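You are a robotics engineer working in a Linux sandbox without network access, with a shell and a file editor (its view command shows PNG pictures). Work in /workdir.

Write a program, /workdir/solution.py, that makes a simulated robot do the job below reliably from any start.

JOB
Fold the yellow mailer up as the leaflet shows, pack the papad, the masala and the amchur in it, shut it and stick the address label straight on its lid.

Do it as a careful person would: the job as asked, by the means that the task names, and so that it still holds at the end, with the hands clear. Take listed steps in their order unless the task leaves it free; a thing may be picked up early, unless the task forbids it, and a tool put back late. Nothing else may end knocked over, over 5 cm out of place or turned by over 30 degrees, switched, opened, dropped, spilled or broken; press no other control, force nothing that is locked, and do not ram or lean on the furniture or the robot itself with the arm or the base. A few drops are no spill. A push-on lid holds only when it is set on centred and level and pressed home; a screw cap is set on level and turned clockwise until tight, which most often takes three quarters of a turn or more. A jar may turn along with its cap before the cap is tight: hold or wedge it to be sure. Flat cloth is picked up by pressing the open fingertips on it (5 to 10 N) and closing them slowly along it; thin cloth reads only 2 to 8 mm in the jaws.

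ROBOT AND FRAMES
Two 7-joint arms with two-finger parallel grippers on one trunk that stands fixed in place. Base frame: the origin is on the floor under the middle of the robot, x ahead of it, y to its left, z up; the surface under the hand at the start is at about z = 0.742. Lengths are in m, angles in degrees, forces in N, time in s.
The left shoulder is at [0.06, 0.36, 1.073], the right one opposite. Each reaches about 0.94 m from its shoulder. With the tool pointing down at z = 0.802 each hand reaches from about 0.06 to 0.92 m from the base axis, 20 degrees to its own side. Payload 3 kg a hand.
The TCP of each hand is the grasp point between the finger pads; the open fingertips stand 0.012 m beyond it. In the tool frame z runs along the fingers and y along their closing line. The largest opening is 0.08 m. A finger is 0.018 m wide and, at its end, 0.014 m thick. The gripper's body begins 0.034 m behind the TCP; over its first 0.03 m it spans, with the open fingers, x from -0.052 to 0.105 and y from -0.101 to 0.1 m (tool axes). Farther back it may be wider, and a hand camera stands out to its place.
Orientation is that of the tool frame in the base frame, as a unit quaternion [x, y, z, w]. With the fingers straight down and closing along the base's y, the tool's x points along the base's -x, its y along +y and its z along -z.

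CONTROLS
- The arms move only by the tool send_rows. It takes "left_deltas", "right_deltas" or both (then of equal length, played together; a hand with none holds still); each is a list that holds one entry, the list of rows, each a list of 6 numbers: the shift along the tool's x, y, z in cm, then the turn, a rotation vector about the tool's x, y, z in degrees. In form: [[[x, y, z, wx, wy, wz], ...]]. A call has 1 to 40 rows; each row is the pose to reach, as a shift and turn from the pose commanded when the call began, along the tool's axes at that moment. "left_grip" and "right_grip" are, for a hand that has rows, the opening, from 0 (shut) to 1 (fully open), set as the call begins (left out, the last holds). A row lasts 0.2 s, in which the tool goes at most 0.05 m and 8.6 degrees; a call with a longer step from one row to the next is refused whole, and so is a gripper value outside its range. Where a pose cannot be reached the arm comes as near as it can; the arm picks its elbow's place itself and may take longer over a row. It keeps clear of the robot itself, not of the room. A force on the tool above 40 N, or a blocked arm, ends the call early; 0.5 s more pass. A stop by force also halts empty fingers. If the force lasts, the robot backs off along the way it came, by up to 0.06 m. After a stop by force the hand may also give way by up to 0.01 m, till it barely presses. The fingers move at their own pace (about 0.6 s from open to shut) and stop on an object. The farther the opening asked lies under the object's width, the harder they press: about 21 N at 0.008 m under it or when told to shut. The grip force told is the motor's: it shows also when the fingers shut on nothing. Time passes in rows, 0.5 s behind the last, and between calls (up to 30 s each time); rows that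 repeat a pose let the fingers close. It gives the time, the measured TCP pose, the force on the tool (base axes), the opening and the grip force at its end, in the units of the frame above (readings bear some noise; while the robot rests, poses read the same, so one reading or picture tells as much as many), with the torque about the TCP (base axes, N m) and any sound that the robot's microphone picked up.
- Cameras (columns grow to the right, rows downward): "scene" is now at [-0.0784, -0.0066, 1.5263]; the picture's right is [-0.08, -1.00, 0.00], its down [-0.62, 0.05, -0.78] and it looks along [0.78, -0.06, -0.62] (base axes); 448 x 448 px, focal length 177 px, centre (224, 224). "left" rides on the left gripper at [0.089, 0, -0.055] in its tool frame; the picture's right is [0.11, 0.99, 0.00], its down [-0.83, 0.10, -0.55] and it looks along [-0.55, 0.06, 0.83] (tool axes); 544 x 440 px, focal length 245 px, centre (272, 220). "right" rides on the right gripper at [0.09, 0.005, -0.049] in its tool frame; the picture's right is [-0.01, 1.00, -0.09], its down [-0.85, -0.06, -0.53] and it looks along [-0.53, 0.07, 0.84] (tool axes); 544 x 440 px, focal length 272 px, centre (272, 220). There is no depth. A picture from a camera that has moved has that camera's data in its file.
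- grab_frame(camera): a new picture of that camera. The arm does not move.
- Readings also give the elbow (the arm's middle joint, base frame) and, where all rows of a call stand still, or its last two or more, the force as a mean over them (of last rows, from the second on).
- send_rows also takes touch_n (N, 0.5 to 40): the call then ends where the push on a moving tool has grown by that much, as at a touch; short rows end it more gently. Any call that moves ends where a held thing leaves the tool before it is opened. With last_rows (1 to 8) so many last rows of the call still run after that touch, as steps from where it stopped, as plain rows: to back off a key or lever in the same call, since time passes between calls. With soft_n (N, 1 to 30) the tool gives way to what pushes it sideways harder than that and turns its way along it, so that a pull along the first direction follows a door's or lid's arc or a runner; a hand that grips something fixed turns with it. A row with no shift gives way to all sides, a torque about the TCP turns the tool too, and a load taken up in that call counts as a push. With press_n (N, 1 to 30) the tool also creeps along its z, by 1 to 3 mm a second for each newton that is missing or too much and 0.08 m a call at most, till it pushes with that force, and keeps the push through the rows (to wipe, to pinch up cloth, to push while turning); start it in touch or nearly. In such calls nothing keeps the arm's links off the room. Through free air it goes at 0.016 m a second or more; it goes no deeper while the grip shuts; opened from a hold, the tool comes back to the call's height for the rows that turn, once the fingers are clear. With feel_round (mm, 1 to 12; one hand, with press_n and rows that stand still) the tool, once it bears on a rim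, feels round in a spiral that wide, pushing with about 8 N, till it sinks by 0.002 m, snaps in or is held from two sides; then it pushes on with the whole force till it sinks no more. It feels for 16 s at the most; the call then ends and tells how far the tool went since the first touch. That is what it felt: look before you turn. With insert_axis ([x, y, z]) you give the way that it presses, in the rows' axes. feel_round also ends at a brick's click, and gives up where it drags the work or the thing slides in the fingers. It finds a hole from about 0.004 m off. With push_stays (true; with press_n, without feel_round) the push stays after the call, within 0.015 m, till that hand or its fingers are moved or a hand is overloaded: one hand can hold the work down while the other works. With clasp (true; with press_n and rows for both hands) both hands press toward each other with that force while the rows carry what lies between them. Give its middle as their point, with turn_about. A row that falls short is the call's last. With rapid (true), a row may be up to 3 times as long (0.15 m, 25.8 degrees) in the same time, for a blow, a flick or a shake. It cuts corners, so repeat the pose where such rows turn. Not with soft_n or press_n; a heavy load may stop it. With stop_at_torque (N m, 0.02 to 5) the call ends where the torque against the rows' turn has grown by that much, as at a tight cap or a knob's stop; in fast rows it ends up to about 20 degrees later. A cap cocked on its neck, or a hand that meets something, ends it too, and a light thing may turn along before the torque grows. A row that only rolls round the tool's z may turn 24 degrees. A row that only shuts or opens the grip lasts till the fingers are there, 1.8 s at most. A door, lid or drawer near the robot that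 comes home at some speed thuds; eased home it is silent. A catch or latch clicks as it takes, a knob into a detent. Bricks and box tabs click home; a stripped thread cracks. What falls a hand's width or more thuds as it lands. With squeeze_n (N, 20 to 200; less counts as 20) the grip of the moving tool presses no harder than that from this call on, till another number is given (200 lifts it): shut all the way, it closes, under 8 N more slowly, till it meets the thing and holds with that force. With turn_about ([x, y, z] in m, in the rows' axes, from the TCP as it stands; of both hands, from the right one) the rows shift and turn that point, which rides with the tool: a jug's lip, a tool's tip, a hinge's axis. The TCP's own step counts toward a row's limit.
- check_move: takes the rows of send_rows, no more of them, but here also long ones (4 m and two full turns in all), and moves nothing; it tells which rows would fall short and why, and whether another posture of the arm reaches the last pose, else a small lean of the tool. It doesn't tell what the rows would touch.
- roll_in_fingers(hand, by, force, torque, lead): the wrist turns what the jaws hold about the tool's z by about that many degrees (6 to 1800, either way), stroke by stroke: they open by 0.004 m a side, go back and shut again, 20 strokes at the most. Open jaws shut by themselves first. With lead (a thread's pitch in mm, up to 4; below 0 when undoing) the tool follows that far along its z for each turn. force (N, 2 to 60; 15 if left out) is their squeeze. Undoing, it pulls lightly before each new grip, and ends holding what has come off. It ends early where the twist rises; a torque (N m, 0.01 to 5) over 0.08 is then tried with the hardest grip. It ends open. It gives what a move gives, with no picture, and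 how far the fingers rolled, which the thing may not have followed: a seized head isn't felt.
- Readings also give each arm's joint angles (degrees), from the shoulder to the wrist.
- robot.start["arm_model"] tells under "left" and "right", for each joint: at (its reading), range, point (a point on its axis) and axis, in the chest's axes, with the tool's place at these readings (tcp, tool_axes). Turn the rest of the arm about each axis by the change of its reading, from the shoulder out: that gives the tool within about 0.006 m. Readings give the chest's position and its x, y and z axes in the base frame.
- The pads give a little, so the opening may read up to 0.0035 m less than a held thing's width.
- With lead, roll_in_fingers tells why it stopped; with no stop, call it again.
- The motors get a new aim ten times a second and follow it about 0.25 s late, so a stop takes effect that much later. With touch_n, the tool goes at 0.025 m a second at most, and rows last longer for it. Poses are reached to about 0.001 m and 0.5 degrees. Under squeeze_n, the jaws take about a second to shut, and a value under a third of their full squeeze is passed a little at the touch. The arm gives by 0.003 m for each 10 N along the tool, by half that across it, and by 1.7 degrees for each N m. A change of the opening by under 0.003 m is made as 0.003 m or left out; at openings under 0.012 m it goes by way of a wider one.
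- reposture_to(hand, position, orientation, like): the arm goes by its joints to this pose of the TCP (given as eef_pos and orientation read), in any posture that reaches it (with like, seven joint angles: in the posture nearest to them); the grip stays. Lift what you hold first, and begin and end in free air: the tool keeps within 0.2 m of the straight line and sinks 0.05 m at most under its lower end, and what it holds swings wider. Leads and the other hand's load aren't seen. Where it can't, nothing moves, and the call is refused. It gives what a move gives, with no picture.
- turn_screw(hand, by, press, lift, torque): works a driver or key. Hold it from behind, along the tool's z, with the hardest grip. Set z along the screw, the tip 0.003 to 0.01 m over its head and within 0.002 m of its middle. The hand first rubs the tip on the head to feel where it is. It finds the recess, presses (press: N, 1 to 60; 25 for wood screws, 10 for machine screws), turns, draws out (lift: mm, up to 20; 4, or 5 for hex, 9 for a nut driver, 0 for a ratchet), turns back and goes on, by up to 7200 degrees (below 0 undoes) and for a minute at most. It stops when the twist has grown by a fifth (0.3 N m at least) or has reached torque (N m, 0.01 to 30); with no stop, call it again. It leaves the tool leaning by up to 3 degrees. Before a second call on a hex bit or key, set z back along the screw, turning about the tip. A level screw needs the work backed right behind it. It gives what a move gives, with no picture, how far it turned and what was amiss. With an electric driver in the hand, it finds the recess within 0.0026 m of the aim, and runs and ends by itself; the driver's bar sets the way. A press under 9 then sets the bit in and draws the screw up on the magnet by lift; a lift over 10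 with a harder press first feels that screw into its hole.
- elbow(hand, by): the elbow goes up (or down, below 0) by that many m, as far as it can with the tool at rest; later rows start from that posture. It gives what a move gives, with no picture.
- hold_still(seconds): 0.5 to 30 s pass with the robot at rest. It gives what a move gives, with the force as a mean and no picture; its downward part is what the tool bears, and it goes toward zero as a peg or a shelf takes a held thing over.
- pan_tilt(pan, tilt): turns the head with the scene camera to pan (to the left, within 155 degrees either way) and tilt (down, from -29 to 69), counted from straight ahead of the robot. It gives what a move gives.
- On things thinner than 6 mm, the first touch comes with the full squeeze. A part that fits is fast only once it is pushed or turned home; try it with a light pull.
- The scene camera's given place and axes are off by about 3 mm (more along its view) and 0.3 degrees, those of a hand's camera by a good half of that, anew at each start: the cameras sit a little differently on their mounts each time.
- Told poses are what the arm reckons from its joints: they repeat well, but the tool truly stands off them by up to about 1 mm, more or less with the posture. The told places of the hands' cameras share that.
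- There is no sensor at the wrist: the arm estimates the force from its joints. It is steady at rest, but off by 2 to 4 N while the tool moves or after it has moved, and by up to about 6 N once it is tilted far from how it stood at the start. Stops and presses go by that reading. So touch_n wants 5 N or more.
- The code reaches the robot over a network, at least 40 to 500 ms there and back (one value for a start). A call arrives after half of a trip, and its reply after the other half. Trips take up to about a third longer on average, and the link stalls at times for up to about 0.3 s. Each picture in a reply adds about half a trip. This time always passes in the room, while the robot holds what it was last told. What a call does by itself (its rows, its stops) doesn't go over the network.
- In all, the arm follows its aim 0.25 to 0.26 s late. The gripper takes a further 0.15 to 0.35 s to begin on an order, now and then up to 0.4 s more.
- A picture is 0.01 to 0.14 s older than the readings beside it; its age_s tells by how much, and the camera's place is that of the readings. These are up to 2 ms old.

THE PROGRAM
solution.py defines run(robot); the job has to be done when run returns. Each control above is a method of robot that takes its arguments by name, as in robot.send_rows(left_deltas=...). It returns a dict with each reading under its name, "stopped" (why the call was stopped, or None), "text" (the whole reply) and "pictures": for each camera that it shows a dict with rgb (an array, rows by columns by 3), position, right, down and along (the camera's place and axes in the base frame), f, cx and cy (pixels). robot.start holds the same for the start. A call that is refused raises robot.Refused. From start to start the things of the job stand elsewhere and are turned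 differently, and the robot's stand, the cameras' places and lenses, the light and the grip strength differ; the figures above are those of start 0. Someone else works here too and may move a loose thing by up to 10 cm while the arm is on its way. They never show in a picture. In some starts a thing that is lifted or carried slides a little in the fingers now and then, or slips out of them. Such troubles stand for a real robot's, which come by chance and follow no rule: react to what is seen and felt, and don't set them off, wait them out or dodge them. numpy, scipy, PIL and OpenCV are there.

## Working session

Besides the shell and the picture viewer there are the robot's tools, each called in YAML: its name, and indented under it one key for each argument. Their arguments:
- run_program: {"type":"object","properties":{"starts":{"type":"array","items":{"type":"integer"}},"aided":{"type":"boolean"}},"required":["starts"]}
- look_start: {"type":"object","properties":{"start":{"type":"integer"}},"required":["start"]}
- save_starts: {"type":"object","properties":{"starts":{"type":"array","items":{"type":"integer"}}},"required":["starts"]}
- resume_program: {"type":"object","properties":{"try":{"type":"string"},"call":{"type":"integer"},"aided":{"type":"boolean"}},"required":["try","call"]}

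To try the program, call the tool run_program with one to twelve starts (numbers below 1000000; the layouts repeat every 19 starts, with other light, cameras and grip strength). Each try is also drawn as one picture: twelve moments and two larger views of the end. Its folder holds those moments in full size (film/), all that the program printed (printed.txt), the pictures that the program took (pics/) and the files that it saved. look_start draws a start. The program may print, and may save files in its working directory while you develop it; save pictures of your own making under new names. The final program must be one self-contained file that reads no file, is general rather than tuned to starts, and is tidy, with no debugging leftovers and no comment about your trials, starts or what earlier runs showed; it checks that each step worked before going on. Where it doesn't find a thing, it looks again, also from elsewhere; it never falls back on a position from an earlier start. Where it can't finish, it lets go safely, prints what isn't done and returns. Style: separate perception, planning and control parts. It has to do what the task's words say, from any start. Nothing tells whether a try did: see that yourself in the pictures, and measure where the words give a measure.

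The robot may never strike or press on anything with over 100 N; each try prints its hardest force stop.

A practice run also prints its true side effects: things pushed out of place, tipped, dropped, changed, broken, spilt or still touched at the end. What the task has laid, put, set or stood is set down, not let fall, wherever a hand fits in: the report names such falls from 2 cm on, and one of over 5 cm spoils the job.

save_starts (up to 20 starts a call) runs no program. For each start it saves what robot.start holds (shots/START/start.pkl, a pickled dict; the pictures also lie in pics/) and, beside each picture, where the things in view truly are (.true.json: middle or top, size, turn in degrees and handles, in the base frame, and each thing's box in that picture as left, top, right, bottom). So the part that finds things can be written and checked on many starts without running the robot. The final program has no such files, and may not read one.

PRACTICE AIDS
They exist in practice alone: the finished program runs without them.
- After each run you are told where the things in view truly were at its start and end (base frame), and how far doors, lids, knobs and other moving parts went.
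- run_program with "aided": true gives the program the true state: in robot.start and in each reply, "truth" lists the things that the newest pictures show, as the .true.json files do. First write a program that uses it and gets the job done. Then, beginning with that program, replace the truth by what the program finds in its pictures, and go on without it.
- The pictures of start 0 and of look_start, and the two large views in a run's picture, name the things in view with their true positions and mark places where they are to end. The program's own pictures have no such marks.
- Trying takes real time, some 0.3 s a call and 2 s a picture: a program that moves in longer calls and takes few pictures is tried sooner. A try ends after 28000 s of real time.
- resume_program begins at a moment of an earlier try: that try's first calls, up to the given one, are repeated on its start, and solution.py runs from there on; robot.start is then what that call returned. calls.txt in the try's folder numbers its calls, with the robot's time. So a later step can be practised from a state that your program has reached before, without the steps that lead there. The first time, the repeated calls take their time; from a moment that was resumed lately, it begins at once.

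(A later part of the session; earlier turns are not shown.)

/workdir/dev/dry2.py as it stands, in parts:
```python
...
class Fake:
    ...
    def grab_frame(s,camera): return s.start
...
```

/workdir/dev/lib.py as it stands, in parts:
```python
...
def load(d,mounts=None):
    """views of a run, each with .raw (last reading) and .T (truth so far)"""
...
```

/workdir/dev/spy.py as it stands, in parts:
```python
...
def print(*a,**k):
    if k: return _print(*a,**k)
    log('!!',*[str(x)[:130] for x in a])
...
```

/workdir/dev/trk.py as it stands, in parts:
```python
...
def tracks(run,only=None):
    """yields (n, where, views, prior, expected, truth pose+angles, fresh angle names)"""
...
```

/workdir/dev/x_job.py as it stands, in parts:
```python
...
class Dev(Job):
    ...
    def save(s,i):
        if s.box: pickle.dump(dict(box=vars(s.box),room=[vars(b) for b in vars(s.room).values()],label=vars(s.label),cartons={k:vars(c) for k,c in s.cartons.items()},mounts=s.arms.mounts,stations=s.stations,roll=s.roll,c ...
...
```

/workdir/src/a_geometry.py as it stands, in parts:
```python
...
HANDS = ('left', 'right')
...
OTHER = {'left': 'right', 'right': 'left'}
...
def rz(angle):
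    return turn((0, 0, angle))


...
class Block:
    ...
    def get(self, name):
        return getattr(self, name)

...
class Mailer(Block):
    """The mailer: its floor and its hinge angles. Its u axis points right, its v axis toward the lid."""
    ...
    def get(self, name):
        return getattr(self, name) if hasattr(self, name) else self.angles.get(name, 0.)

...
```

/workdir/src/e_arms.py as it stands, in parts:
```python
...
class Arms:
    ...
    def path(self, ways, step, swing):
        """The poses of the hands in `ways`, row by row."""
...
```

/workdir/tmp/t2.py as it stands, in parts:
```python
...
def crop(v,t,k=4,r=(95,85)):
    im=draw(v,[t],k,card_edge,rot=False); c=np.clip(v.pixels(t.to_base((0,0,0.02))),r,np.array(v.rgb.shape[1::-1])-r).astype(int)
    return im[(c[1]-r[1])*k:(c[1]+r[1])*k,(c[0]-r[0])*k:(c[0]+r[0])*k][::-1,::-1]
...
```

```bash
cd /workdir && sed -n 1,175p src/d_1folds.py; cat dev/x_job.py; cat dev/spy.py | head -60
```

```text
# ======================================================================================
# Planning
# ======================================================================================

BACK_OF_FINGER = JAWS / 2 + FINGER      # from the tool's axis to the back of a wide open finger
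SIDE_V = -0.022                         # where along a side wall the fingers work, clear of the lid


def at(block, point, twist=0, lean=(0, 0), offset=(0, 0, 0)):
    """The hand pose for a point of a block's frame. With no twist, the hand's camera is on the block's near side."""
    return tip_pose(block.to_base(point), block.yaw + 90 + twist, rz(block.yaw)[:2, :2] @ lean, offset)


def nudged(block, pose, u=0., v=0., z=0.):
    return shifted(pose, rz(block.yaw) @ (u, v, z))


def between(corners, weights):
    """Evenly spread values from corner to corner, one for each weighted unit of change."""
    values = []
    for start, end in zip(corners, corners[1:]):
        count = math.ceil(np.abs(np.subtract(end, start))[:len(weights)] @ weights)
        values += list(np.linspace(start, end, max(count, 1) + 1)[1:])
    return values


def measuring_poses(box, hand):
    """Views of the blank from three sides and heights, which also tell how the hand's camera sits."""
    middle = box.to_base((0, 0.05, 0))
    toward = bearing(hand, middle)
    x, y = middle[:2] - 0.04 * np.array(cs(toward))
    return [np.array([x, y, box.z + z, yaw, *(10 * np.array(cs(yaw)))])
            for yaw, z in zip(toward + SIGN[hand] * np.array([-50, 15, 90]), (0.25, 0.13, 0.2))]


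def aside_pose(box, hand):
    return np.array([0.42, -0.5 * SIGN[hand], box.z + 0.26, 0, 0, 0])


def watch_pose(box, hand):
    s = SIGN[hand]
    return at(box, (s * 0.18, -0.03, 0.27), s * 55, (-s * 2, 4))


def standby_pose(box, hand):
    return at(box, (SIGN[hand] * 0.23, -0.04, 0.12), SIGN[hand] * 45)


def floor_hold(box, hand, u):
    """Holds the floor down while the other hand raises the front or the back wall."""
    return at(box, (u, 0.015, 0.0045), 0, (0, 15)) if hand == 'left' else at(box, (u, -0.012, CARD), 0, (0, 3))


def crease_hold(box, hand):
    """One finger on the floor, near the back wall, and one on the side panel."""
    return at(box, (SIGN[hand] * (box.length / 2 + 0.026), box.width / 2 - 0.047, CARD))


def panel_hold(box, hand, twist=70, lean=0):
    s = SIGN[hand]
    return at(box, (s * (box.length / 2 + box.height + 0.03), 0, CARD + lean / 1e4), s * twist, (s * lean, 0))


def wall_hold(box, hand, u, back=10, aside=16, twist=30):
    """One finger on the top edge of the front wall, the hand leaning out of the way."""
    s, v = SIGN[hand], -box.width / 2 - min(box.height * cs(box.front_rest)[0] + 0.002, 0.007)
    return at(box, (s * u, v, box.height), s * twist, (s * aside, -back), (0, s * JAWS / 2, 0))


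def pry_pose(box, hinge, out, twist, opening, angle, radius, z=0.):
    """The back of a finger against a panel's free edge, `radius` from its hinge."""
    (c, s), out = cs(angle), np.array(out, float)
    point = (*(hinge + out * (radius * c + CARD / 2 * s)), CARD / 2 * (1 - c) + radius * s + z)
    return at(box, point, twist, -out, (0, -opening / 2 - FINGER, 0))


def front_pry(box):
    return (lambda *where: pry_pose(box, (0.035, -box.width / 2), (0, -1), 90, JAWS, *where)), box.height - 0.0015


def front_pose(box, angle):
    """The back of a finger under the front wall, which stands at this angle."""
    (c, s), radius = cs(angle), box.height - 0.0015
    radius, overlap = (radius, np.clip(radius * s - 0.001, 0, 0.012)) if angle <= 90 else (radius - 0.012, 0)
    out = radius * c + CARD / 2 * s - 0.0025 * max(c, 0)
    return at(box, (0.06, -box.width / 2 - out, CARD / 2 * (1 - c) + radius * s), 90,
              (np.clip((angle - 10) / 4, 0, 15), 1), (0, -BACK_OF_FINGER, -overlap))


def back_lever(box):
    """The back wall is raised by the far edge of the left wing: that place's u, and its distance from the hinge."""
    return -box.length / 2 - 0.009, box.height + box.width - 0.0175


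def back_pry(box):
    u, radius = back_lever(box)
    return (lambda *where: pry_pose(box, (u, box.width / 2), (0, 1), -71, 0, *where)), radius


def back_pose(box, angle):
    (c, s), (u, radius) = cs(angle), back_lever(box)
    radius, overlap = (radius, np.interp(angle, (50, 80), (0.005, 0.014))) if angle <= 90 else (radius - 0.014, 0)
    point = (u, box.width / 2 + radius * c + CARD / 2 * s - 0.0035 * max(c, 0) ** 2,
             max(0.001, CARD / 2 * (1 - c) + radius * s - overlap))
    lean = -np.clip(angle - 8, 0, 25), np.clip((angle - 10) * 0.6, 0, 15) - 1
    return at(box, point, -71 - min(19, angle / 4), lean, (0, -FINGER, 0))


def ear_pose(box, hand, wall, angle):
    """The back of a finger against an ear of the front or back wall."""
    s, t, overlap = SIGN[hand], 1 if wall == 'back' else -1, 0.012
    out, up = cs(np.interp(angle, (-12, 15), (np.clip(box.get(wall) - 2, 74, 87), 87)))
    upward, inward, sideways = np.array([0, t * out, up]), np.array([0, -t * up, out]), np.array([s, 0., 0.])
    c, sine = cs(angle)
    along, normal = sideways * c + inward * sine, inward * c - sideways * sine
    point = (np.array([s * (box.length / 2 - 0.0033), t * box.width / 2, CARD / 2]) - normal * CARD / 2
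             + upward * (0.69 * box.height - 0.0135 - t * 0.0025) + along * (0.45 * box.width - overlap * (angle >= 90)))
    twist = s * t * np.interp(angle, (15, 55), (35, 0))
    lean = np.interp(angle, (15, 55), (30, 22)) * np.array(cs(twist - 90)) * (t > 0)
    return at(box, point, twist, lean, (-t * (0.009 - overlap * (angle < 90)), s * BACK_OF_FINGER, -0.002))


def side_opening(box):
    """The jaws while a side wall is rolled: the outer finger has to come down outside the wall."""
    return max(0.044, box.height - 0.013)


def side_pose(box, hand, hinge, outer=0, curl=0, overlap=0., bite=0., lean=-1):
    """The inner finger at the free edge of a side panel whose outer wall stands at `outer`, its inner wall at
    `curl` to that. The finger first pushes with its back, then with its end, and at last pulls with its pad."""
    s, slope, radius, pad = SIGN[hand], outer + curl, box.height - 0.002, side_opening(box) / 2
    c, sine = cs(slope)
    if slope <= 90 - lean:
        offset = (0, s * (pad + FINGER), -overlap)
    elif slope <= 180 - lean:
        radius, offset = radius - overlap, (0, s * (pad + FINGER), 0)
    else:
        radius, offset = radius - overlap - FINGER, (0, s * pad, 0)
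    u, z = (np.array([hinge - bite, CARD / 2]) + box.height * np.array(cs(outer)) + RIM * np.array(cs(outer + curl / 2))
            + CARD / 2 * np.array([sine, -c]) + radius * np.array([c, sine]))
    return at(box, (s * u, SIDE_V, z), 0, (s * lean, 0), offset)


def side_strokes(box, hand, hinge):
    """Raises the inner panel, then the outer wall under it, and rolls the inner panel over into the box."""
    strokes = [
        [(0, 0, 0, .003, -1), (0, 2, 0, .003, -1), (0, 6, 0, .003, -1), (0, 25, .001, .003, -1),
         (0, 40, .002, .0025, -1), (0, 56, .004, .0015, 14), (0, 78, .013, 0, 16)],
        [(45, 76, .013, 0, 14)], [(90, 76, .013, 0, 8)], [(90, 90, .011, 0, 0)], [(90, 115, .007, 0, 0)],
        [(90, 140, -.002, 0, 0)]]
    strokes = [before[-1:] + stroke for before, stroke in zip([[]] + strokes, strokes)]
    return [[side_pose(box, hand, hinge, *values) for values in between(stroke, (1 / 6, 1 / 9))] for stroke in strokes]


def corner_pose(box, hand, outer, gap=0.):
    """The outer finger against the top of a side wall that stands half open, the inner finger above its inner panel."""
    (c, sine), s = cs(outer), SIGN[hand]
    return at(box, (s * (box.length / 2 + box.height * c + CARD / 2 + gap), SIDE_V, box.height * sine), 0,
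              (s * min(30, 104 - outer), 0), (0, -s * side_opening(box) / 2, -0.007))


def righting_way(box, hand):
    """Pushes a side wall upright again that has been rolled over but has sprung back."""
    rest = box.get(hand + '_outer')
    first = corner_pose(box, hand, rest, 0.008)
    return [raised(first, 0.07), first] + [corner_pose(box, hand, outer) for outer in np.linspace(rest + 5, 87, 6)]


def lock_pose(box, hand, u, z, lean=0):
    """Astride a double wall, with the palm `z` above it; the lean swings the fingertips outward."""
    return at(box, (u, SIDE_V, box.height + z), 0, (-SIGN[hand] * lean, 0), (0, 0, -0.047))


ANGLE={'front wall':'front','back wall':'back','lid':'lid','tuck flap':'flap'}
for h_ in HANDS: ANGLE.update({f'{h_} {a}':f'{h_}_{b}' for a,b in (('outer wall','outer'),('wall top','rim'),('inner wall','inner'),('front ear','front_ear'),('back ear','back_ear'),('lid wing','wing'))})
def short(k): return ''.join(w[0] for w in k.split('_')) if '_' in k else k[:2]
_fm=follow_mailer
def follow_mailer(*a):
    global Q
    b,Q=_fm(*a); return b,Q
_fh=find_held_label
def find_held_label(*a):
    b,q=_fh(*a); log(f'  held label {b.x*1000:.1f} {b.y*1000:.1f} {b.yaw:.1f} q{q:.2f}'); return b,q
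class Dev(Job):
    def labelled(s):
        r=super().labelled(); l,q=fit_label(s.views[:2],label_place(s.box)); log('  label',(s.box.to_local(l.origin)*1000).round(1),f'{wrap(l.yaw-s.box.yaw):.1f} q{q:.2f}',r); return r
    def track(s,**e):
        prior=s.box; n=s.robot.n
        try: super().track(**e)
        finally:
            with open('tracks.pkl','ab') as f: pickle.dump((n,s.robot.n,vars(prior),e,vars(s.box),{k:v.copy() for k,v in s.arms.mounts.items()}),f)
        T=s.robot.T; b=s.box
        if 'yellow mailer' in T:
            m=T['yellow mailer']; t=b.but(x=m['centre'][0],y=m['centre'][1],yaw=m['yaw'],**{ANGLE[k]:T[k]['now'] for k in ANGLE if k in T and T[k]['n']>n})
            d=(b.to_local(t.origin)*1000)[:2]
            log(f'[{s.robot.n}]',sys._getframe(1).f_code.co_name,f'{d[0]:.1f},{d[1]:.1f},{wrap(t.yaw-b.yaw):.1f} q{Q:.2f}',*(['tilt',m['tilt']] if m['tilt'] else []),*[f'{short(k)}={t.get(k):.0f}/{b.get(k):.0f}' for k in t.angles if k in e or abs(t.get(k)-b.get(k))>4])
            if TRUTH: s.box=t
        else:
            d=(prior.to_local(b.origin)*1000)[:2]
            log(f'[{s.robot.n}]',sys._getframe(1).f_code.co_name,f'moved {d[0]:.1f},{d[1]:.1f},{wrap(b.yaw-prior.yaw):.1f} q{Q:.2f}',*[f'{short(k)}={b.get(k):.0f}' for k in b.angles if k in e or abs(prior.get(k)-b.get(k))>4])
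        return s.box
    def feel_edge(s,*a):
        r=super().feel_edge(*a); log(f'  edge {r*1000:.1f}'); return r
    def feel_table(s,*a):
        r=super().feel_table(*a); log(f'  table {r*1000:.1f}'); return r
    def save(s,i):
        if s.box: pickle.dump(dict(box=vars(s.box),room=[vars(b) for b in vars(s.room).values()],label=vars(s.label),cartons={k:vars(c) for k,c in s.cartons.items()},mounts=s.arms.mounts,stations=s.stations,roll=s.roll,carrier=s.arms.carrier),open(f'state{i}.pkl','wb'))
    def restore(s,f):
        d=pickle.load(open(f,'rb')); s.box=Mailer(**d['box']); s.room=Room(*[Block(**b) for b in d['room']]); s.label=Block(**d['label']); s.cartons={k:Block(**c) for k,c in d['cartons'].items()}; s.stations=d['stations'] if 'stations' in d else np.array([d['station']]*2) if d['station'] is not None else None; s.roll=d.get('roll'); s.arms.carrier=d.get('carrier')
        for k in d['mounts']: s.arms.mounts[k][:]=d['mounts'][k]
def last_box(run,call):
    f=open(f'/workdir/runs/{run}/tracks.pkl','rb'); b=None
    try:
        while 1:
            t=pickle.load(f)
            if t[1]<=call: b=t[4]
    except EOFError: return Mailer(**b)
def run(robot):
    import traceback
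    robot=Spy(robot); job=Dev(robot)
    if FIRST: job.restore(f'/workdir/runs/{FROM}/state{FIRST}.pkl')
    try:
        if 'custom' in globals(): return custom(job)
        for i,a in list(enumerate(job.steps()))[FIRST:LAST]:
            job.save(i); log(f'== {i} @{robot.n} t={job.arms.reply["time"]:.0f}',getattr(a[1],'func',a[1]).__name__); job.attempt(*a)
        job.save(i+1); log(f'== {i+1} @{robot.n} t={job.arms.reply["time"]:.0f} END')
    except (Failed,GaveUp) as e: log('FAILED',e)
    except Exception: log(traceback.format_exc())

# ---- development only
import json, pickle, sys
def log(*a):
    with open('log.txt', 'a') as f: print(*a, file=f)
_print=print
def print(*a,**k):
    if k: return _print(*a,**k)
    log('!!',*[str(x)[:130] for x in a])
class Spy:
    def __init__(s, robot):
        s.r = robot; s.start = robot.start; s.Refused = robot.Refused; s.n = 0; s.T = {}; s.see(s.start)
    def see(s, r):
        s.fresh = set()
        for t in r.get('truth', []):
            k = t['name'].replace('yellow mailer ', ''); s.T[k] = {**t, 'n': s.n}; s.fresh.add(k)
    def __getattr__(s, name):
        def call(**k):
            s.n += 1; r = getattr(s.r, name)(**k); s.see(r)
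            f = sys._getframe(1); where = []
            while f and f.f_code.co_name != 'run':
                if f.f_code.co_name not in ('move', 'go', 'look', '<listcomp>', 'nudge', 'jaws', 'attempt'): where.append(f'{f.f_code.co_name}+{f.f_lineno-f.f_code.co_firstlineno}')
                f = f.f_back
            with open('raw.jsonl', 'a') as f: f.write(json.dumps({'n': s.n, 'call': name, 'where': where, **{a: v for a, v in r.items() if a not in ('pictures', 'text')}}) + '\n')
            if r.get('stopped'): log(f'[{s.n}] STOP', where[:2], r['stopped'][8:75])
            for a, v in r.items():
                if 'out of reach' in a or a in ('heard',): log(f'[{s.n}] ##', where[:2], a[:24], str(v)[:150])
            return r
        return call
    def block(s, name):
        t = s.T[name]; return Block(*t['centre'][:2], t['foot_top_z'][0], t['yaw'], *t['size'])
```

```bash
cd /workdir && ls runs/100_start148/pics | grep png | awk -F_ '$1>325' | tr '\n' ' '; python3 - <<'E'
import glob,os
from PIL import Image,ImageDraw
d='runs/100_start148/pics/'
def L(c): return [f for f in sorted(glob.glob(d+f'*_{c}.png'),key=lambda f:int(os.path.basename(f).split('_')[0])) if int(os.path.basename(f).split('_')[0])>330]
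l,r=L('left')[:5],L('right')[:5]
im=Image.new('RGB',(400*5,323*2))
for j,fs in enumerate((l,r)):
  for i,f in enumerate(fs):
    p=Image.open(f).convert('RGB').resize((400,323),Image.LANCZOS); ImageDraw.Draw(p).text((4,4),os.path.basename(f),fill=(0,255,0)); im.paste(p,(400*i,323*j))
im.save('tmp/a.png')
E
cat dev/calls.py; cat dev/lg.sh; cat runs/099_start131/log.txt | grep -n "==" | sed -n 10,14p
```

```text
343_left.png 344_right.png 345_scene.png 348_left.png 349_right.png 350_scene.png 357_left.png 358_right.png 359_scene.png 375_left.png 376_right.png 377_scene.png 379_left.png 380_right.png 381_scene.png 389_left.png 390_right.png 391_scene.png 400_left.png 401_right.png 402_scene.png 406_left.png 407_right.png 408_scene.png 416_left.png 417_right.png 418_scene.png 435_left.png 436_right.png 437_scene.png """calls.py run first last [hands]"""
import sys,json,glob,pickle
exec(open('/workdir/src/a_geometry.py').read())
d=glob.glob('/workdir/runs/'+sys.argv[1].replace('_','_start'))[0]; a,b=int(sys.argv[2]),int(sys.argv[3]); hs=sys.argv[4] if len(sys.argv)>4 else 'lr'
box=Mailer(**pickle.load(open(max(glob.glob(d+'/state*.pkl'),key=lambda f:int(f.split('state')[-1][:-4])),'rb'))['box']); T={}; last={}
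tr=[]
try:
    f=open(d+'/tracks.pkl','rb')
    while 1: tr.append(pickle.load(f))
except Exception: pass
print(f'L/2 {box.length*500:.1f} W/2 {box.width*500:.1f} H {box.height*1000:.1f}')
for l in open(d+'/raw.jsonl'):
    r=json.loads(l); F={t['name'].replace('yellow mailer ',''):t for t in r.get('truth',[])}; T.update(F)
    if not a<=r['n']<=b or 'left_eef_pos' not in r or r['call']=='grab_frame': continue
    old=[t for t in tr if t[1]<r['n']]
    if old: box=Mailer(**old[-1][4])
    o=f"{r['n']} {r['where'][0]}"
    for h in HANDS:
        if h[0] in hs:
            p=pose_of(np.array(r[h+'_eef_pos']),Rotation.from_quat(r[h+'_orientation']).as_matrix(),0)
            o+=f' {h[0]}:'+','.join(f'{x*1000:.1f}' for x in box.to_local(tip_of(p)))+' F'+','.join(f'{x:.0f}' for x in r[h+'_force']@rz(box.yaw))+f" w{r[h+'_gripper_width']*1000:.1f}/{r[h+'_finger_force']:.0f}"
            if 'j' in hs: o+=' j'+','.join(f'{x:.0f}' for x in r[h+'_joint angles'])
    if 'yellow mailer' in F:
        m=F['yellow mailer']; e=box.to_local(m['centre'])*1000
        if np.abs(e[:2]).max()>1.5 or m['tilt']: o+=f" M{e[0]:.0f},{e[1]:.0f} t{m['tilt']}"
    for k,t in sorted(F.items()):
        if 'now' in t and abs(t['now']-last.get(k,0))>1.5: o+=' '+''.join(w[0] for w in k.replace(' wall','').split())+f"={t['now']:.0f}"; last[k]=t['now']
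    print(o+(' STOP' if r['stopped'] else '')+(' CLICK' if 'heard' in r else ''))
#!/bin/bash
# lg.sh RUN START [maxlines]: only the noteworthy log lines
python3 - "$@" <<'P'
import sys,re
L=open(f'/workdir/runs/{sys.argv[1]}_start{sys.argv[2]}/log.txt').read().split('\n'); head=None; o=[]; last=None
for l in L:
    if l.startswith('=='): head=l; 
    big=False; m=re.search(r'\] \w+ (?:moved )?(-?[\d.]+),(-?[\d.]+),(-?[\d.]+)',l)
    if m: big=max(abs(float(x)) for x in m.groups())>float(sys.argv[4] if len(sys.argv)>4 else 6)
    if ('!!' in l or 'STOP' in l and 'survey' not in l or '##' in l or 'FAILED' in l or big or 'END' in l or 'tilt' in l or 'Error' in l or 'File' in l):
        l=re.sub(r"hand out of reach, row \d+ \(row \d+:","REACH",l).replace("'","").replace('the force on the tool','F')[:125]; k=re.sub(r'[-\d.]+','',l)[:45]
        if k==last: continue
        last=k
        if head and head!=l: o.append(head)
        head=None; o.append(l)
print('---',sys.argv[2]); print('\n'.join(o[:int(sys.argv[3]) if len(sys.argv)>3 else 25]))
P
35:== 9 @248 t=544 fold_ear
38:== 10 @266 t=585 roll_side
45:== 11 @307 t=652 roll_side
53:== 12 @348 t=721 pack
57:== 13 @375 t=768 pack
```

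View /workdir/tmp/a.png

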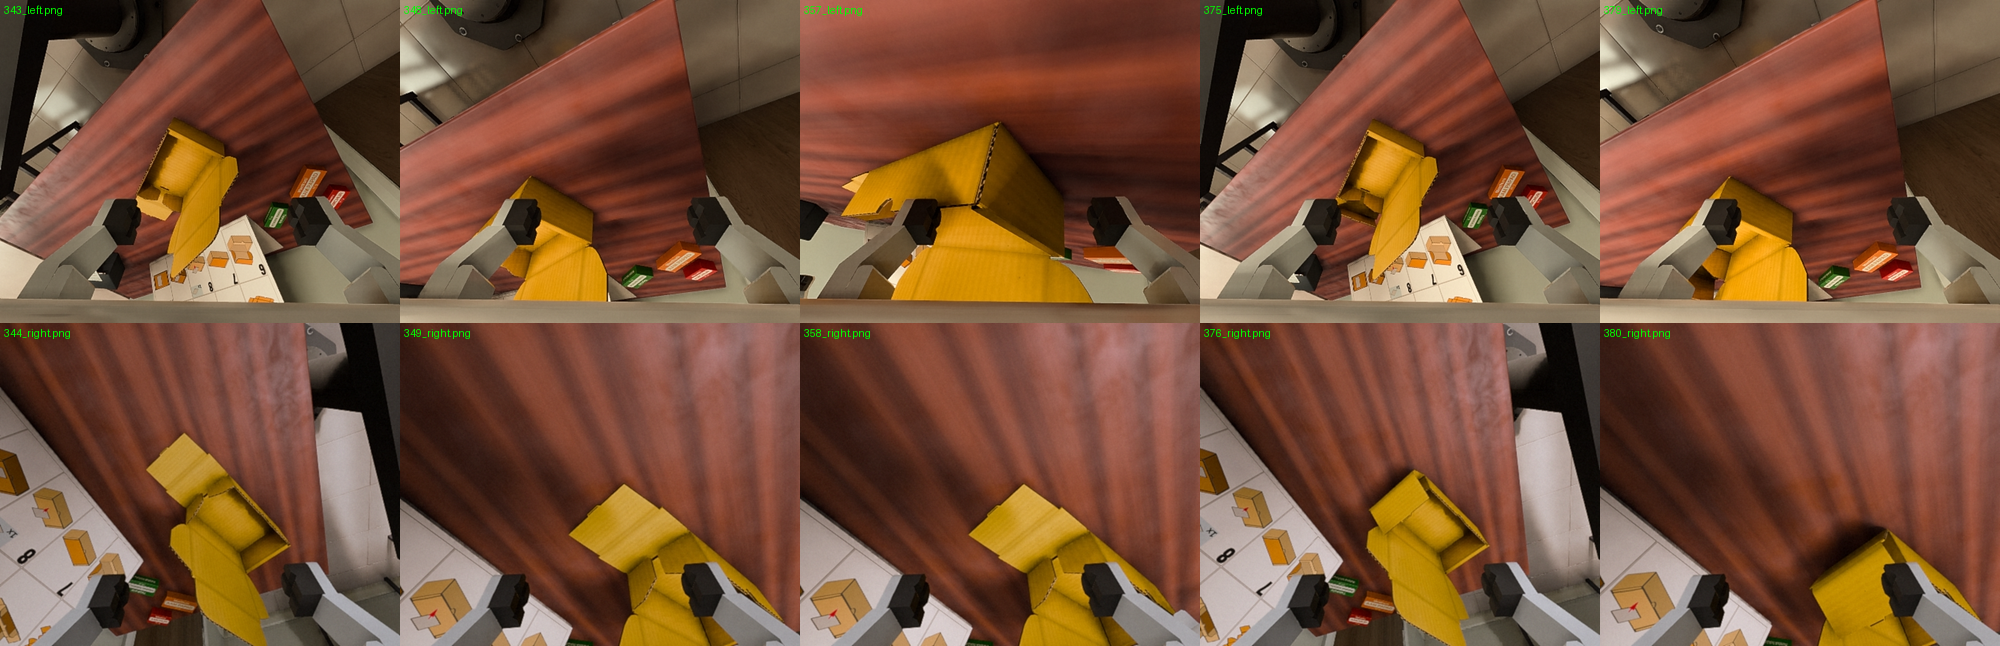

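```bash
cd /workdir && cat > solution.py <<'E'
import numpy as np
def show(r):
    for k in r:
        if any(w in k for w in ('eef_pos','orientation','_force','width')): print(k, r[k])
def run(robot):
    show(robot.start); T={}
    for c in ('left','right','scene'):
        r=robot.grab_frame(camera=c)
        T.update({t['name']:t for t in r.get('truth',[])})
    for k,t in sorted(T.items()):
        if 'yellow' in k: print(k[13:],t.get('centre'),t.get('now'),t.get('yaw'),t.get('tilt'))
E
cat src/e_arms.py | sed -n 1,110p
```

```text
# ======================================================================================
# Control
# ======================================================================================

class Failed(Exception):
    """A step did not work."""


class GaveUp(Exception):
    """A step did not work however often it was tried."""


def gentle_shares(distance, angle, step, swing):
    """Shares of a straight move, one for each row, that start and end gently."""
    distance = max(distance, 1e-6)
    longest = min(step, swing * distance / max(angle, 1e-6))
    if distance <= min(0.012, longest) * (1 + 1e-6):
        return [1.]
    for count in range(2, 9999):
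        row = np.arange(count)
        sizes = np.minimum(0.006 + 0.011 * np.minimum(row + 0.6, count - 1 - row), longest)
        if sizes.sum() >= distance * (1 - 1e-6):
            break
    return np.cumsum(sizes) / sizes.sum()


class Arms:
    """Moves the hands through poses of the base frame, and reads the robot's senses."""

    def __init__(self, robot):
        self.robot = robot
        self.reply = robot.hold_still(seconds=0.5)
        self.aim = dict.fromkeys(HANDS, np.zeros(6))
        self.aim = {hand: self.pose(hand) for hand in HANDS}
        self.mounts = {camera: np.zeros(6) for camera in CAMERAS}
        self.models = {hand: ArmModel(robot.start['arm_model'][hand], self.reply['chest position']) for hand in HANDS}
        self.carrier = None         # the hand that carries something
        self.clicked = False        # whether a click has been heard since this was cleared
        self.moved = HANDS          # the hands that moved last

    def pose(self, hand):
        axes = Rotation.from_quat(self.reply[hand + '_orientation']).as_matrix()
        return pose_of(self.reply[hand + '_eef_pos'], axes, self.aim[hand][3])

    def joints(self, hand):
        return np.array(self.reply[hand + '_joint angles'])

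    def force(self, hand):
        return np.array(self.reply[hand + '_force'])

    def opening(self, hand):
        return self.reply[hand + '_gripper_width']

    def squeeze(self, hand):
        return self.reply[hand + '_finger_force']

    def look(self, camera):
        picture = self.robot.grab_frame(camera=camera)['pictures'][camera]
        balls = [hand_balls(self.pose(hand), self.opening(hand)) for hand in HANDS]
        balls += [self.models[hand].balls(self.joints(hand)) for hand in HANDS]
        return View(camera, picture, self.mounts[camera], np.vstack(balls))

    def wait(self, seconds):
        self.reply = self.robot.hold_still(seconds=seconds)

    def rows(self, hand, poses):
        start, axes = self.aim[hand][:3], tool_axes(self.aim[hand])
        return [np.r_[(pose[:3] - start) @ axes * 100,
                      Rotation.from_matrix(axes.T @ tool_axes(pose)).as_rotvec(degrees=True)].tolist() for pose in poses]

    def path(self, ways, step, swing):
        """The poses of the hands in `ways`, row by row."""
        path = [np.array([self.aim[hand] for hand in ways])]
        ways = [[within_reach(hand, pose) for pose in np.atleast_2d(way)] for hand, way in ways.items()]
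        for index in range(max(map(len, ways))):
            start = path[-1]
            change = np.array([way[min(index, len(way) - 1)] for way in ways]) - start
            angle = (np.abs(change[:, 3]) + np.linalg.norm(change[:, 4:], axis=1)).max()
            shares = gentle_shares(np.linalg.norm(change[:, :3], axis=1).max(), angle, step, swing)
            path += [start + share * change for share in shares]
        return path[1:]

    def move(self, ways, opening=None, step=0.04, swing=8., hold=0, **options):
        """Takes each hand in `ways` through its poses. Returns whether a touch that was asked for ended the move."""
        path = self.path(ways, step, swing)
        path, restarts, self.moved = np.array(path + path[-1:] * hold), 0, list(ways)
        while len(path):
            turned = np.abs(path[:40] - [self.aim[hand] for hand in ways])[..., 3:].sum(-1).max(-1)
            count = np.cumprod(turned < 150).sum()
            order = dict(options)
            for index, hand in enumerate(ways):
                order[hand + '_deltas'] = [self.rows(hand, path[:count, index])]
                if opening is not None and hand != self.carrier:
                    order[hand + '_grip'] = float(np.clip(opening / JAWS, 0, 1))
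            try:
                self.reply = self.robot.send_rows(**order)
            except self.robot.Refused as refusal:
                raise Failed(refusal) from None
            self.aim.update(zip(ways, path[count - 1]))
            stopped, self.clicked = self.reply['stopped'], self.clicked or 'click' in self.reply.get('heard', '')
            short = [int(re.search(r'\d+', text).group()) for key, text in self.reply.items() if 'out of reach' in key]
            if not (stopped or short):
                path = path[count:]
                continue
            self.aim.update({hand: self.pose(hand) for hand in ways})
            if stopped and len(ways) == 1:
                self.press_again(OTHER[self.moved[0]], stopped)
            restarts += 1
```

resume_program:
  try: "100_start148"
  call: 332
  aided: true

```text
start 148: the program ran to its end; ended at 693 s after 3 calls; force stops 1, the hardest at 40 N; side effects: parcel front is still touched; picture: runs/101_start148/film.png
truly, at the start (base frame, m): yellow mailer middle [0.492, -0.24, 0.749], turned 34.0 degrees; papad middle [0.432, 0.181, 0.757], turned 159.0 degrees; yellow mailer inside top [0.489, -0.236, 0.751], turned 34.0 degrees; masala middle [0.62, 0.139, 0.757], turned -125.0 degrees; amchur middle [0.61, 0.037, 0.758], turned -157.0 degrees; address label middle [0.507, -0.499, 0.823], turned -143.0 degrees; yellow mailer left front ear middle [0.443, -0.369, 0.749], turned to -0.0 degrees (shut 90.0, open 0.0); label feeder middle [0.535, -0.535, 0.785], turned -143.0 degrees; yellow mailer left outer wall middle [0.393, -0.307, 0.749], turned to -0.0 degrees (shut 90.0, open 0.0); yellow mailer left wall top middle [0.369, -0.324, 0.749], turned to -0.0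 degrees (shut 90.0, open 0.0); yellow mailer front wall middle [0.537, -0.306, 0.749], turned to 0.0 degrees (shut 90.0, open 0.0); yellow mailer left inner wall middle [0.345, -0.34, 0.749], turned to 0.0 degrees (shut 90.0, open 0.0); yellow mailer left back ear middle [0.354, -0.239, 0.749], turned to 0.0 degrees (shut 90.0, open 0.0); yellow mailer back wall middle [0.446, -0.174, 0.749], turned to -0.0 degrees (shut 90.0, open 0.0); yellow mailer right front ear middle [0.629, -0.241, 0.749], turned to -0.0 degrees (shut 90.0, open 0.0); yellow mailer right outer wall middle [0.59, -0.172, 0.749], turned to -0.0 degrees (shut 90.0, open 0.0)
truly, at the end (base frame, m): yellow mailer middle [0.501, -0.004, 0.749], turned -83.0 degrees; papad middle [0.747, 0.144, 0.757], turned 122.0 degrees; yellow mailer inside top [0.505, -0.004, 0.751], turned -83.0 degrees; amchur middle [0.826, 0.158, 0.758], turned 122.0 degrees; address label middle [0.507, -0.499, 0.823], turned -143.0 degrees; yellow mailer right front ear middle [0.479, -0.101, 0.777], turned to 82.1 degrees (shut 90.0, open 0.0); yellow mailer left front ear middle [0.455, 0.084, 0.777], turned to 81.0 degrees (shut 90.0, open 0.0); yellow mailer left inner wall middle [0.488, 0.098, 0.805], turned to 72.4 degrees (shut 90.0, open 0.0); yellow mailer left wall top middle [0.485, 0.121, 0.793], turned to 37.9 degrees (shut 90.0, open 0.0); yellow mailer left outer wall middle [0.487, 0.105, 0.77], turned to 49.9 degrees (shut 90.0, open 0.0); yellow mailer right back ear middle [0.547, -0.093, 0.777], turned to 79.8 degrees (shut 90.0, open 0.0); yellow mailer right outer wall middle [0.516, -0.123, 0.749], turned to 0.0 degrees (shut 90.0, open 0.0); yellow mailer left back ear middle [0.523, 0.092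, 0.777], turned to 82.2 degrees (shut 90.0, open 0.0); yellow mailer right wall top middle [0.52, -0.152, 0.749], turned to -0.2 degrees (shut 90.0, open 0.0); yellow mailer front wall middle [0.444, -0.012, 0.775], turned to 83.6 degrees (shut 90.0, open 0.0); yellow mailer right lid wing middle [0.58, -0.095, 0.853], turned to 0.1 degrees (shut 90.0, open 0.0)
truly, parts that move: yellow mailer left front ear turns from 90 (shut) to 0 (open) degrees: -0 at the start, -10.6 to 136.2 on the way, 81 at the end; yellow mailer left outer wall turns from 90 (shut) to 0 (open) degrees: -0 at the start, -0 to 90.6 on the way, 49.9 at the end; yellow mailer left wall top turns from 90 (shut) to 0 (open) degrees: -0 at the start, -0.1 to 69.1 on the way, 37.9 at the end; yellow mailer front wall turns from 90 (shut) to 0 (open) degrees: 0 at the start, 0 to 139.6 on the way, 83.6 at the end; yellow mailer left inner wall turns from 90 (shut) to 0 (open) degrees: 0 at the start, 0 to 129.8 on the way, 72.4 at the end; yellow mailer left back ear turns from 90 (shut) to 0 (open) degrees: 0 at the start, -6.8 to 139.3 on the way, 82.2 at the end; yellow mailer back wall turns from 90 (shut) to 0 (open) degrees: -0 at the start, -0 to 81.7 on the way, 81.2 at the end; yellow mailer right front ear turns from 90 (shut) to 0 (open) degrees: -0 at the start, -10.6 to 139.3 on the way, 82.1 at the end
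left_eef_pos [0.4467, 0.0917, 0.8073]
left_orientation [0.183, 0.968, -0.115, 0.128]
left_force [-3.5, 1.8, 17.7]
left_gripper_width 0.0801
left_finger_force 0.0
right_eef_pos [0.4909, -0.0842, 0.7968]
right_orientation [-0.082, 0.996, 0.017, -0.005]
right_force [0.1, -1.0, -0.1]
right_gripper_width 0.0439
right_finger_force 0.1
 [0.501, -0.004, 0.749] None -83.0 0
 front wall [0.444, -0.012, 0.775] 83.6 None None
 inside None None -83.0 None
 left back ear [0.523, 0.092, 0.777] 82.2 None None
 left front ear [0.455, 0.084, 0.777] 81.0 None None
 left inner wall [0.488, 0.098, 0.805] 72.4 None None
 left outer wall [0.487, 0.105, 0.77] 49.9 None None
 left wall top [0.485, 0.121, 0.793] 37.9 None None
 right back ear [0.547, -0.093, 0.777] 79.8 None None
 right front ear [0.479, -0.101, 0.777] 82.1 None None
 right lid wing [0.58, -0.095, 0.853] 0.1 None None
 right outer wall [0.516, -0.123, 0.749] 0.0 None None
 right wall top [0.52, -0.152, 0.749] -0.2 None None
```

```bash
cd /workdir && cp tmp/solution_098.py solution.py; sed -n 110,166p src/e_arms.py; ls runs/*/raw.jsonl | cut -d/ -f2 | cut -d_ -f1 | uniq -c | tail -22 | tr '\n' ';'; cat > tmp/down.py <<'E'
import sys,json,glob,pickle
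exec(open('/workdir/src/a_geometry.py').read())
for d in sorted(glob.glob('/workdir/runs/*')):
    if d.split('/')[-1][:3]<sys.argv[1]: continue
    try: R=[json.loads(l) for l in open(d+'/raw.jsonl')]
    except Exception: continue
    tr=[]
    try:
        f=open(d+'/tracks.pkl','rb')
        while 1: tr.append(pickle.load(f))
    except Exception: pass
    o=''
    for i,r in enumerate(R):
        if r['where'] and r['where'][0].startswith('roll_side') and r['call']=='send_rows':
            nx=R[i+1]['where'] if i+1<len(R) else ['']
            h=[h for h in HANDS if 0.02<r[h+'_gripper_width']<0.0335 and R[i-1].get(h+'_gripper_width',0)>0.04]
            if not h: continue
            h=h[0]; old=[t for t in tr if t[1]<r['n']]
            if not old: continue
            box=Mailer(**old[-1][4])
            F=lambda r,h:','.join(f'{x:.0f}' for x in r[h+'_force']@rz(box.yaw))
            o+=f" | {h[0]} {F(R[i-1],h)}>{F(r,h)} h{R[i-1][OTHER[h]+'_force'][2]:.0f}>{F(r,OTHER[h])} f{box.get('front'):.0f}"+(' STOP' if r['stopped'] else '')
    if o: print(d.split('/')[-1].replace('_start','_'),f'H{box.height*1000:.0f}'+o)
E
python3 tmp/down.py 086 | tail -50
```

```text
            restarts += 1
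            if not stopped:
                done = min(short) + restarts // 2
            elif 'held thing' in stopped and self.carrier:
                self.carrier = None
                raise Failed(stopped)
            elif 'held thing' in stopped:       # a panel has slid out from between the pads
                apart = np.abs(path[:count] - [self.aim[hand] for hand in ways]) @ np.repeat((1, 0.001), 3)
                done = apart.sum(1).argmin()
            elif 'touch_n' in options:
                return True
            else:
                raise Failed(stopped)
            if restarts > 8:
                raise Failed(stopped or 'an arm does not reach')
            path = np.array(self.path(dict(zip(ways, path[done:].swapaxes(0, 1))), step, swing))
        return False

    def press_again(self, hand, stopped):
        """A stop also relaxes the hand that only held the work down. Unless it was the cause, it takes up its push again."""
        pressing, self.aim[hand] = self.aim[hand], self.pose(hand)
        if hand + ' hand' not in stopped and self.aim[hand][2] - pressing[2] > 0.002:
            self.go(hand, pressing, step=0.002)
            self.moved = [OTHER[hand]]

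    def go(self, hand, way, opening=None, **options):
        return self.move({hand: way}, opening, **options)

    def reposture(self, hand, pose, joints, splits=2):
        """Takes an arm by its joints to a pose and posture; where the robot finds no way, in several parts."""
        if joints is None:
            raise Failed('an arm does not reach')
        try:
            self.reply = self.robot.reposture_to(hand=hand, position=pose[:3].tolist(), like=joints.tolist(),
                                                 orientation=Rotation.from_matrix(tool_axes(pose)).as_quat().tolist())
            self.aim[hand] = pose.copy()
        except self.robot.Refused as refusal:
            if not splits:
                raise Failed(refusal) from None
            model, mean = self.models[hand], (self.joints(hand) + joints) / 2
            half = pose_of(raised((self.aim[hand] + pose) / 2, 0.04)[:3], model.place(mean)[2], pose[3])
            self.reposture(hand, half, model.reach(half, mean), splits - 1)
            self.reposture(hand, pose, joints, splits - 1)

    def usual_joints(self, hand, pose, out):
        """The joint angles for a pose with the wrist unwound and the elbow so far outward, or None."""
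        near = np.array([20 - 400 * out, 25, 400 * out, 125, 0, 50, SIGN[hand] * (bearing(hand, pose) - pose[3])])
        return self.models[hand].reach(pose, near, -SIGN[hand] * out)

    def settle(self, hand, goal, out):
        """Takes, in free air, the posture from which the arm arrives at a pose with its elbow so far outward."""
        wanted = self.usual_joints(hand, goal, out)
        for pose in np.linspace(goal, self.aim[hand], 10):
            wanted = None if wanted is None else self.models[hand].reach(pose, wanted)
        if wanted is not None and np.abs(wanted - self.joints(hand)).max() > 6:
            with contextlib.suppress(Failed):
                self.reposture(hand, self.aim[hand], wanted)
      5 068;      1 069;      6 070;      8 071;     12 072;     12 073;     12 074;      1 075;      1 076;      5 077;      4 078;      6 080;      6 081;     10 082;     10 088;      1 089;      2 091;     12 092;      7 093;      2 094;     10 095;      5 099;088_1011 H64 | l -0,2,2>3,1,-1 h19>2,-5,19 f84 | r -1,-3,1>1,-0,0 h17>-3,-0,17 f89
088_1043 H58 | l 1,0,-0>-0,2,-0 h24>1,-1,3 f80 STOP | r 0,0,0>1,0,1 h19>0,-1,18 f91 | r -0,0,3>1,0,2 h17>1,-4,16 f91
088_1058 H55 | l 0,2,2>1,3,3 h18>4,-2,18 f86 | r -1,1,4>-2,1,5 h19>-5,-0,19 f91
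088_1063 H54 | l 1,2,2>2,2,3 h18>3,-2,18 f86 | r -0,-0,1>0,-0,0 h20>-3,-1,20 f91
088_1078 H61 | l 0,1,2>1,-1,2 h16>-1,-1,16 f84 | r -4,0,2>-2,1,1 h21>-4,-2,21 f91
088_1081 H58 | l 1,2,1>3,2,2 h17>1,-1,18 f86 | r -2,-0,2>2,1,3 h21>1,-2,20 f91
088_1087 H64 | l 3,0,0>5,0,-0 h16>0,-3,16 f84 | r -2,0,-0>-2,-0,-0 h16>1,-1,16 f90
088_1095 H54 | l 1,1,3>-1,0,2 h21>-0,1,4 f81 STOP | r -1,1,4>-2,1,2 h14>-2,-2,14 f89
088_70 H55 | l 2,1,4>-0,1,5 h18>3,-1,18 f88 | r -1,0,4>1,1,4 h19>-4,-1,19 f93
088_79 H56 | l 0,-1,1>0,-3,5 h23>5,-2,23 f85 | r -1,3,4>1,3,5 h18>-3,-2,18 f91
091_80 H65 | l -0,0,1>-1,0,2 h17>-2,-0,5 f100 STOP
091_82 H60 | l 2,1,1>4,-2,2 h21>3,-4,20 f84
092_100 H58 | l 3,1,1>3,0,4 h17>2,-3,17 f85 | r -2,-2,1>0,0,2 h18>-2,-3,18 f91
092_101 H60 | l 0,-0,0>-1,-0,1 h21>1,2,4 f83 STOP | r -1,1,6>-1,1,4 h21>-2,-1,20 f89
092_87 H56 | l -1,-1,1>-0,-1,3 h22>1,-2,22 f87
092_91 H53 | l -0,0,2>2,1,5 h18>0,-4,18 f78
092_92 H58 | l 1,-2,2>0,-1,3 h19>1,-1,19 f86 | r 1,-1,3>3,-1,4 h22>-2,-2,21 f92
092_94 H54 | l 1,-0,3>-0,0,4 h16>2,-3,16 f87 | r -0,0,2>0,1,4 h21>-4,-2,21 f91
092_95 H63 | l 1,0,1>3,-1,-0 h16>1,-1,16 f85 | r -1,1,2>1,1,-1 h20>-2,0,18 f90
092_96 H64 | l 2,-1,2>1,0,-0 h20>3,-4,20 f84 | r -1,2,3>-1,2,0 h16>-2,-1,16 f91
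092_97 H54 | l 2,1,0>-2,2,1 h18>-1,-3,19 f86 | r -3,-0,3>-3,0,2 h16>-1,-2,16 f91
092_98 H56 | l 1,1,-1>-1,1,3 h17>4,-3,17 f85 | r 1,-0,-0>1,1,1 h19>-1,-0,18 f90
092_99 H64 | l 3,-2,1>3,-2,2 h19>0,-3,18 f85 | r -0,0,2>1,-2,-0 h17>-0,-4,17 f91
099_131 H58 | l 0,-0,4>-0,-1,6 h22>3,-6,21 f82 | r -2,-1,-0>1,-0,2 h21>-2,-3,21 f90
099_150 H58 | l 1,-2,2>-1,-2,4 h19>3,-5,19 f83 | r -0,-1,2>4,-3,4 h21>-3,-5,20 f92
099_169 H58 | l 0,-1,5>-2,0,4 h17>0,-0,4 f86 STOP | r -1,-4,3>-0,-3,3 h20>-3,-1,20 f92
099_188 H58 | l 1,1,3>-3,1,4 h19>3,-2,15 f83 | r -1,1,1>0,1,2 h18>-5,-2,17 f90
099_207 H58 | l 2,0,1>-1,1,-0 h21>-2,-1,4 f84 STOP | r -0,-2,1>-3,-1,1 h23>-2,-1,23 f90
```

```bash
cd /workdir && grep -h "STOP.*roll_side" runs/08[0-9]_*/log.txt runs/09*/log.txt | cut -c1-150 | sed 's/^\[[0-9]*\] //' | sort | uniq -c | sort -rn | head -20; grep -n "STOP\|== 1[012] " runs/099_start169/log.txt | cut -c1-120; python3 - <<'E'
import glob,os
from PIL import Image,ImageDraw
d='runs/100_start148/pics/'
im=Image.new('RGB',(1500,1000))
for i,(f,b) in enumerate((('376_right',(180,170,380,370)),('380_right',(210,240,410,440)),('375_left',(150,130,350,330)),('401_right',(180,170,380,370)),('407_right',(210,240,410,440)),('436_right',(200,170,400,370)))):
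    p=Image.open(d+f+'.png').convert('RGB').crop(b).resize((500,500),Image.LANCZOS); ImageDraw.Draw(p).text((4,4),f,fill=(0,255,0)); im.paste(p,(500*(i%3),500*(i//3)))
im.save('tmp/a.png')
E
grep -l "roll the" runs/09[5-9]*/printed.txt runs/100*/printed.txt runs/090*/printed.txt | while read f; do echo $f; grep "trying to roll the" $f | cut -c1-140; done
```

```text
      5 STOP ['roll_side+16'] in row 4 (left hand): the held thing left the tool; the commanded p
      2 STOP ['roll_side+15'] in row 2 (left hand): the force on the tool passed its limit at 48 
      1 STOP ['roll_side+22'] in row 2 (right hand): the force on the tool passed its limit at 40
      1 STOP ['roll_side+18'] in row 5 (left hand): the held thing left the tool; the commanded p
      1 STOP ['roll_side+18'] in row 2 (left hand): the held thing left the tool; the commanded p
      1 STOP ['roll_side+18'] in row 1 (left hand): the held thing left the tool; the commanded p
      1 STOP ['roll_side+16'] in row 6 (left hand): the held thing left the tool; the commanded p
      1 STOP ['roll_side+15'] in row 5 (right hand): the force on the tool passed its limit at 52
      1 STOP ['roll_side+15'] in row 3 (right hand): the force on the tool passed its limit at 54
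      1 STOP ['roll_side+15'] in row 3 (right hand): the force on the tool passed its limit at 52
      1 STOP ['roll_side+15'] in row 3 (right hand): the force on the tool passed its limit at 50
      1 STOP ['roll_side+15'] in row 3 (left hand): the force on the tool passed its limit at 50 
      1 STOP ['roll_side+15'] in row 23 (right hand): the held thing left the tool; the commanded
      1 STOP ['roll_side+15'] in row 2 (right hand): the force on the tool passed its limit at 51
      1 STOP ['roll_side+15'] in row 2 (left hand): the force on the tool passed its limit at 52 
      1 STOP ['roll_side+12'] in row 5 (left hand): the held thing left the tool; the commanded p
2:[24] STOP ['survey+23'] in row 20 (right hand): the force on the tool changed by as much as
36:== 10 @251 t=533 roll_side
41:[273] STOP ['roll_side+16'] in row 4 (left hand): the held thing left the tool; the commanded p
44:== 11 @292 t=597 roll_side
51:== 12 @332 t=661 pack
53:[348] STOP ['pack+6'] in row 4 (left hand): the held thing left the tool; the commanded p
runs/098_start131/printed.txt
While trying to roll the right wall over: the right wall does not click home
While trying to roll the right wall over: the right wall does not click home
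While trying to roll the right wall over: the right wall does not click home
runs/100_start148/printed.txt
While trying to roll the right wall over: stopped in row 6 (left hand): the force on the tool passed its limit at 40 N (the readings are fro
While trying to roll the right wall over: stopped in row 5 (right hand): the force on the tool passed its limit at 44 N (the readings are fr
While trying to roll the right wall over: stopped in row 3 (right hand): the force on the tool passed its limit at 57 N (the readings are fr
runs/090_start80/printed.txt
While trying to roll the left wall over: the left wall does not click home
While trying to roll the left wall over: found nothing to hold down
While trying to roll the left wall over: found nothing to hold down
runs/090_start82/printed.txt
While trying to roll the right wall over: the right wall does not click home
```

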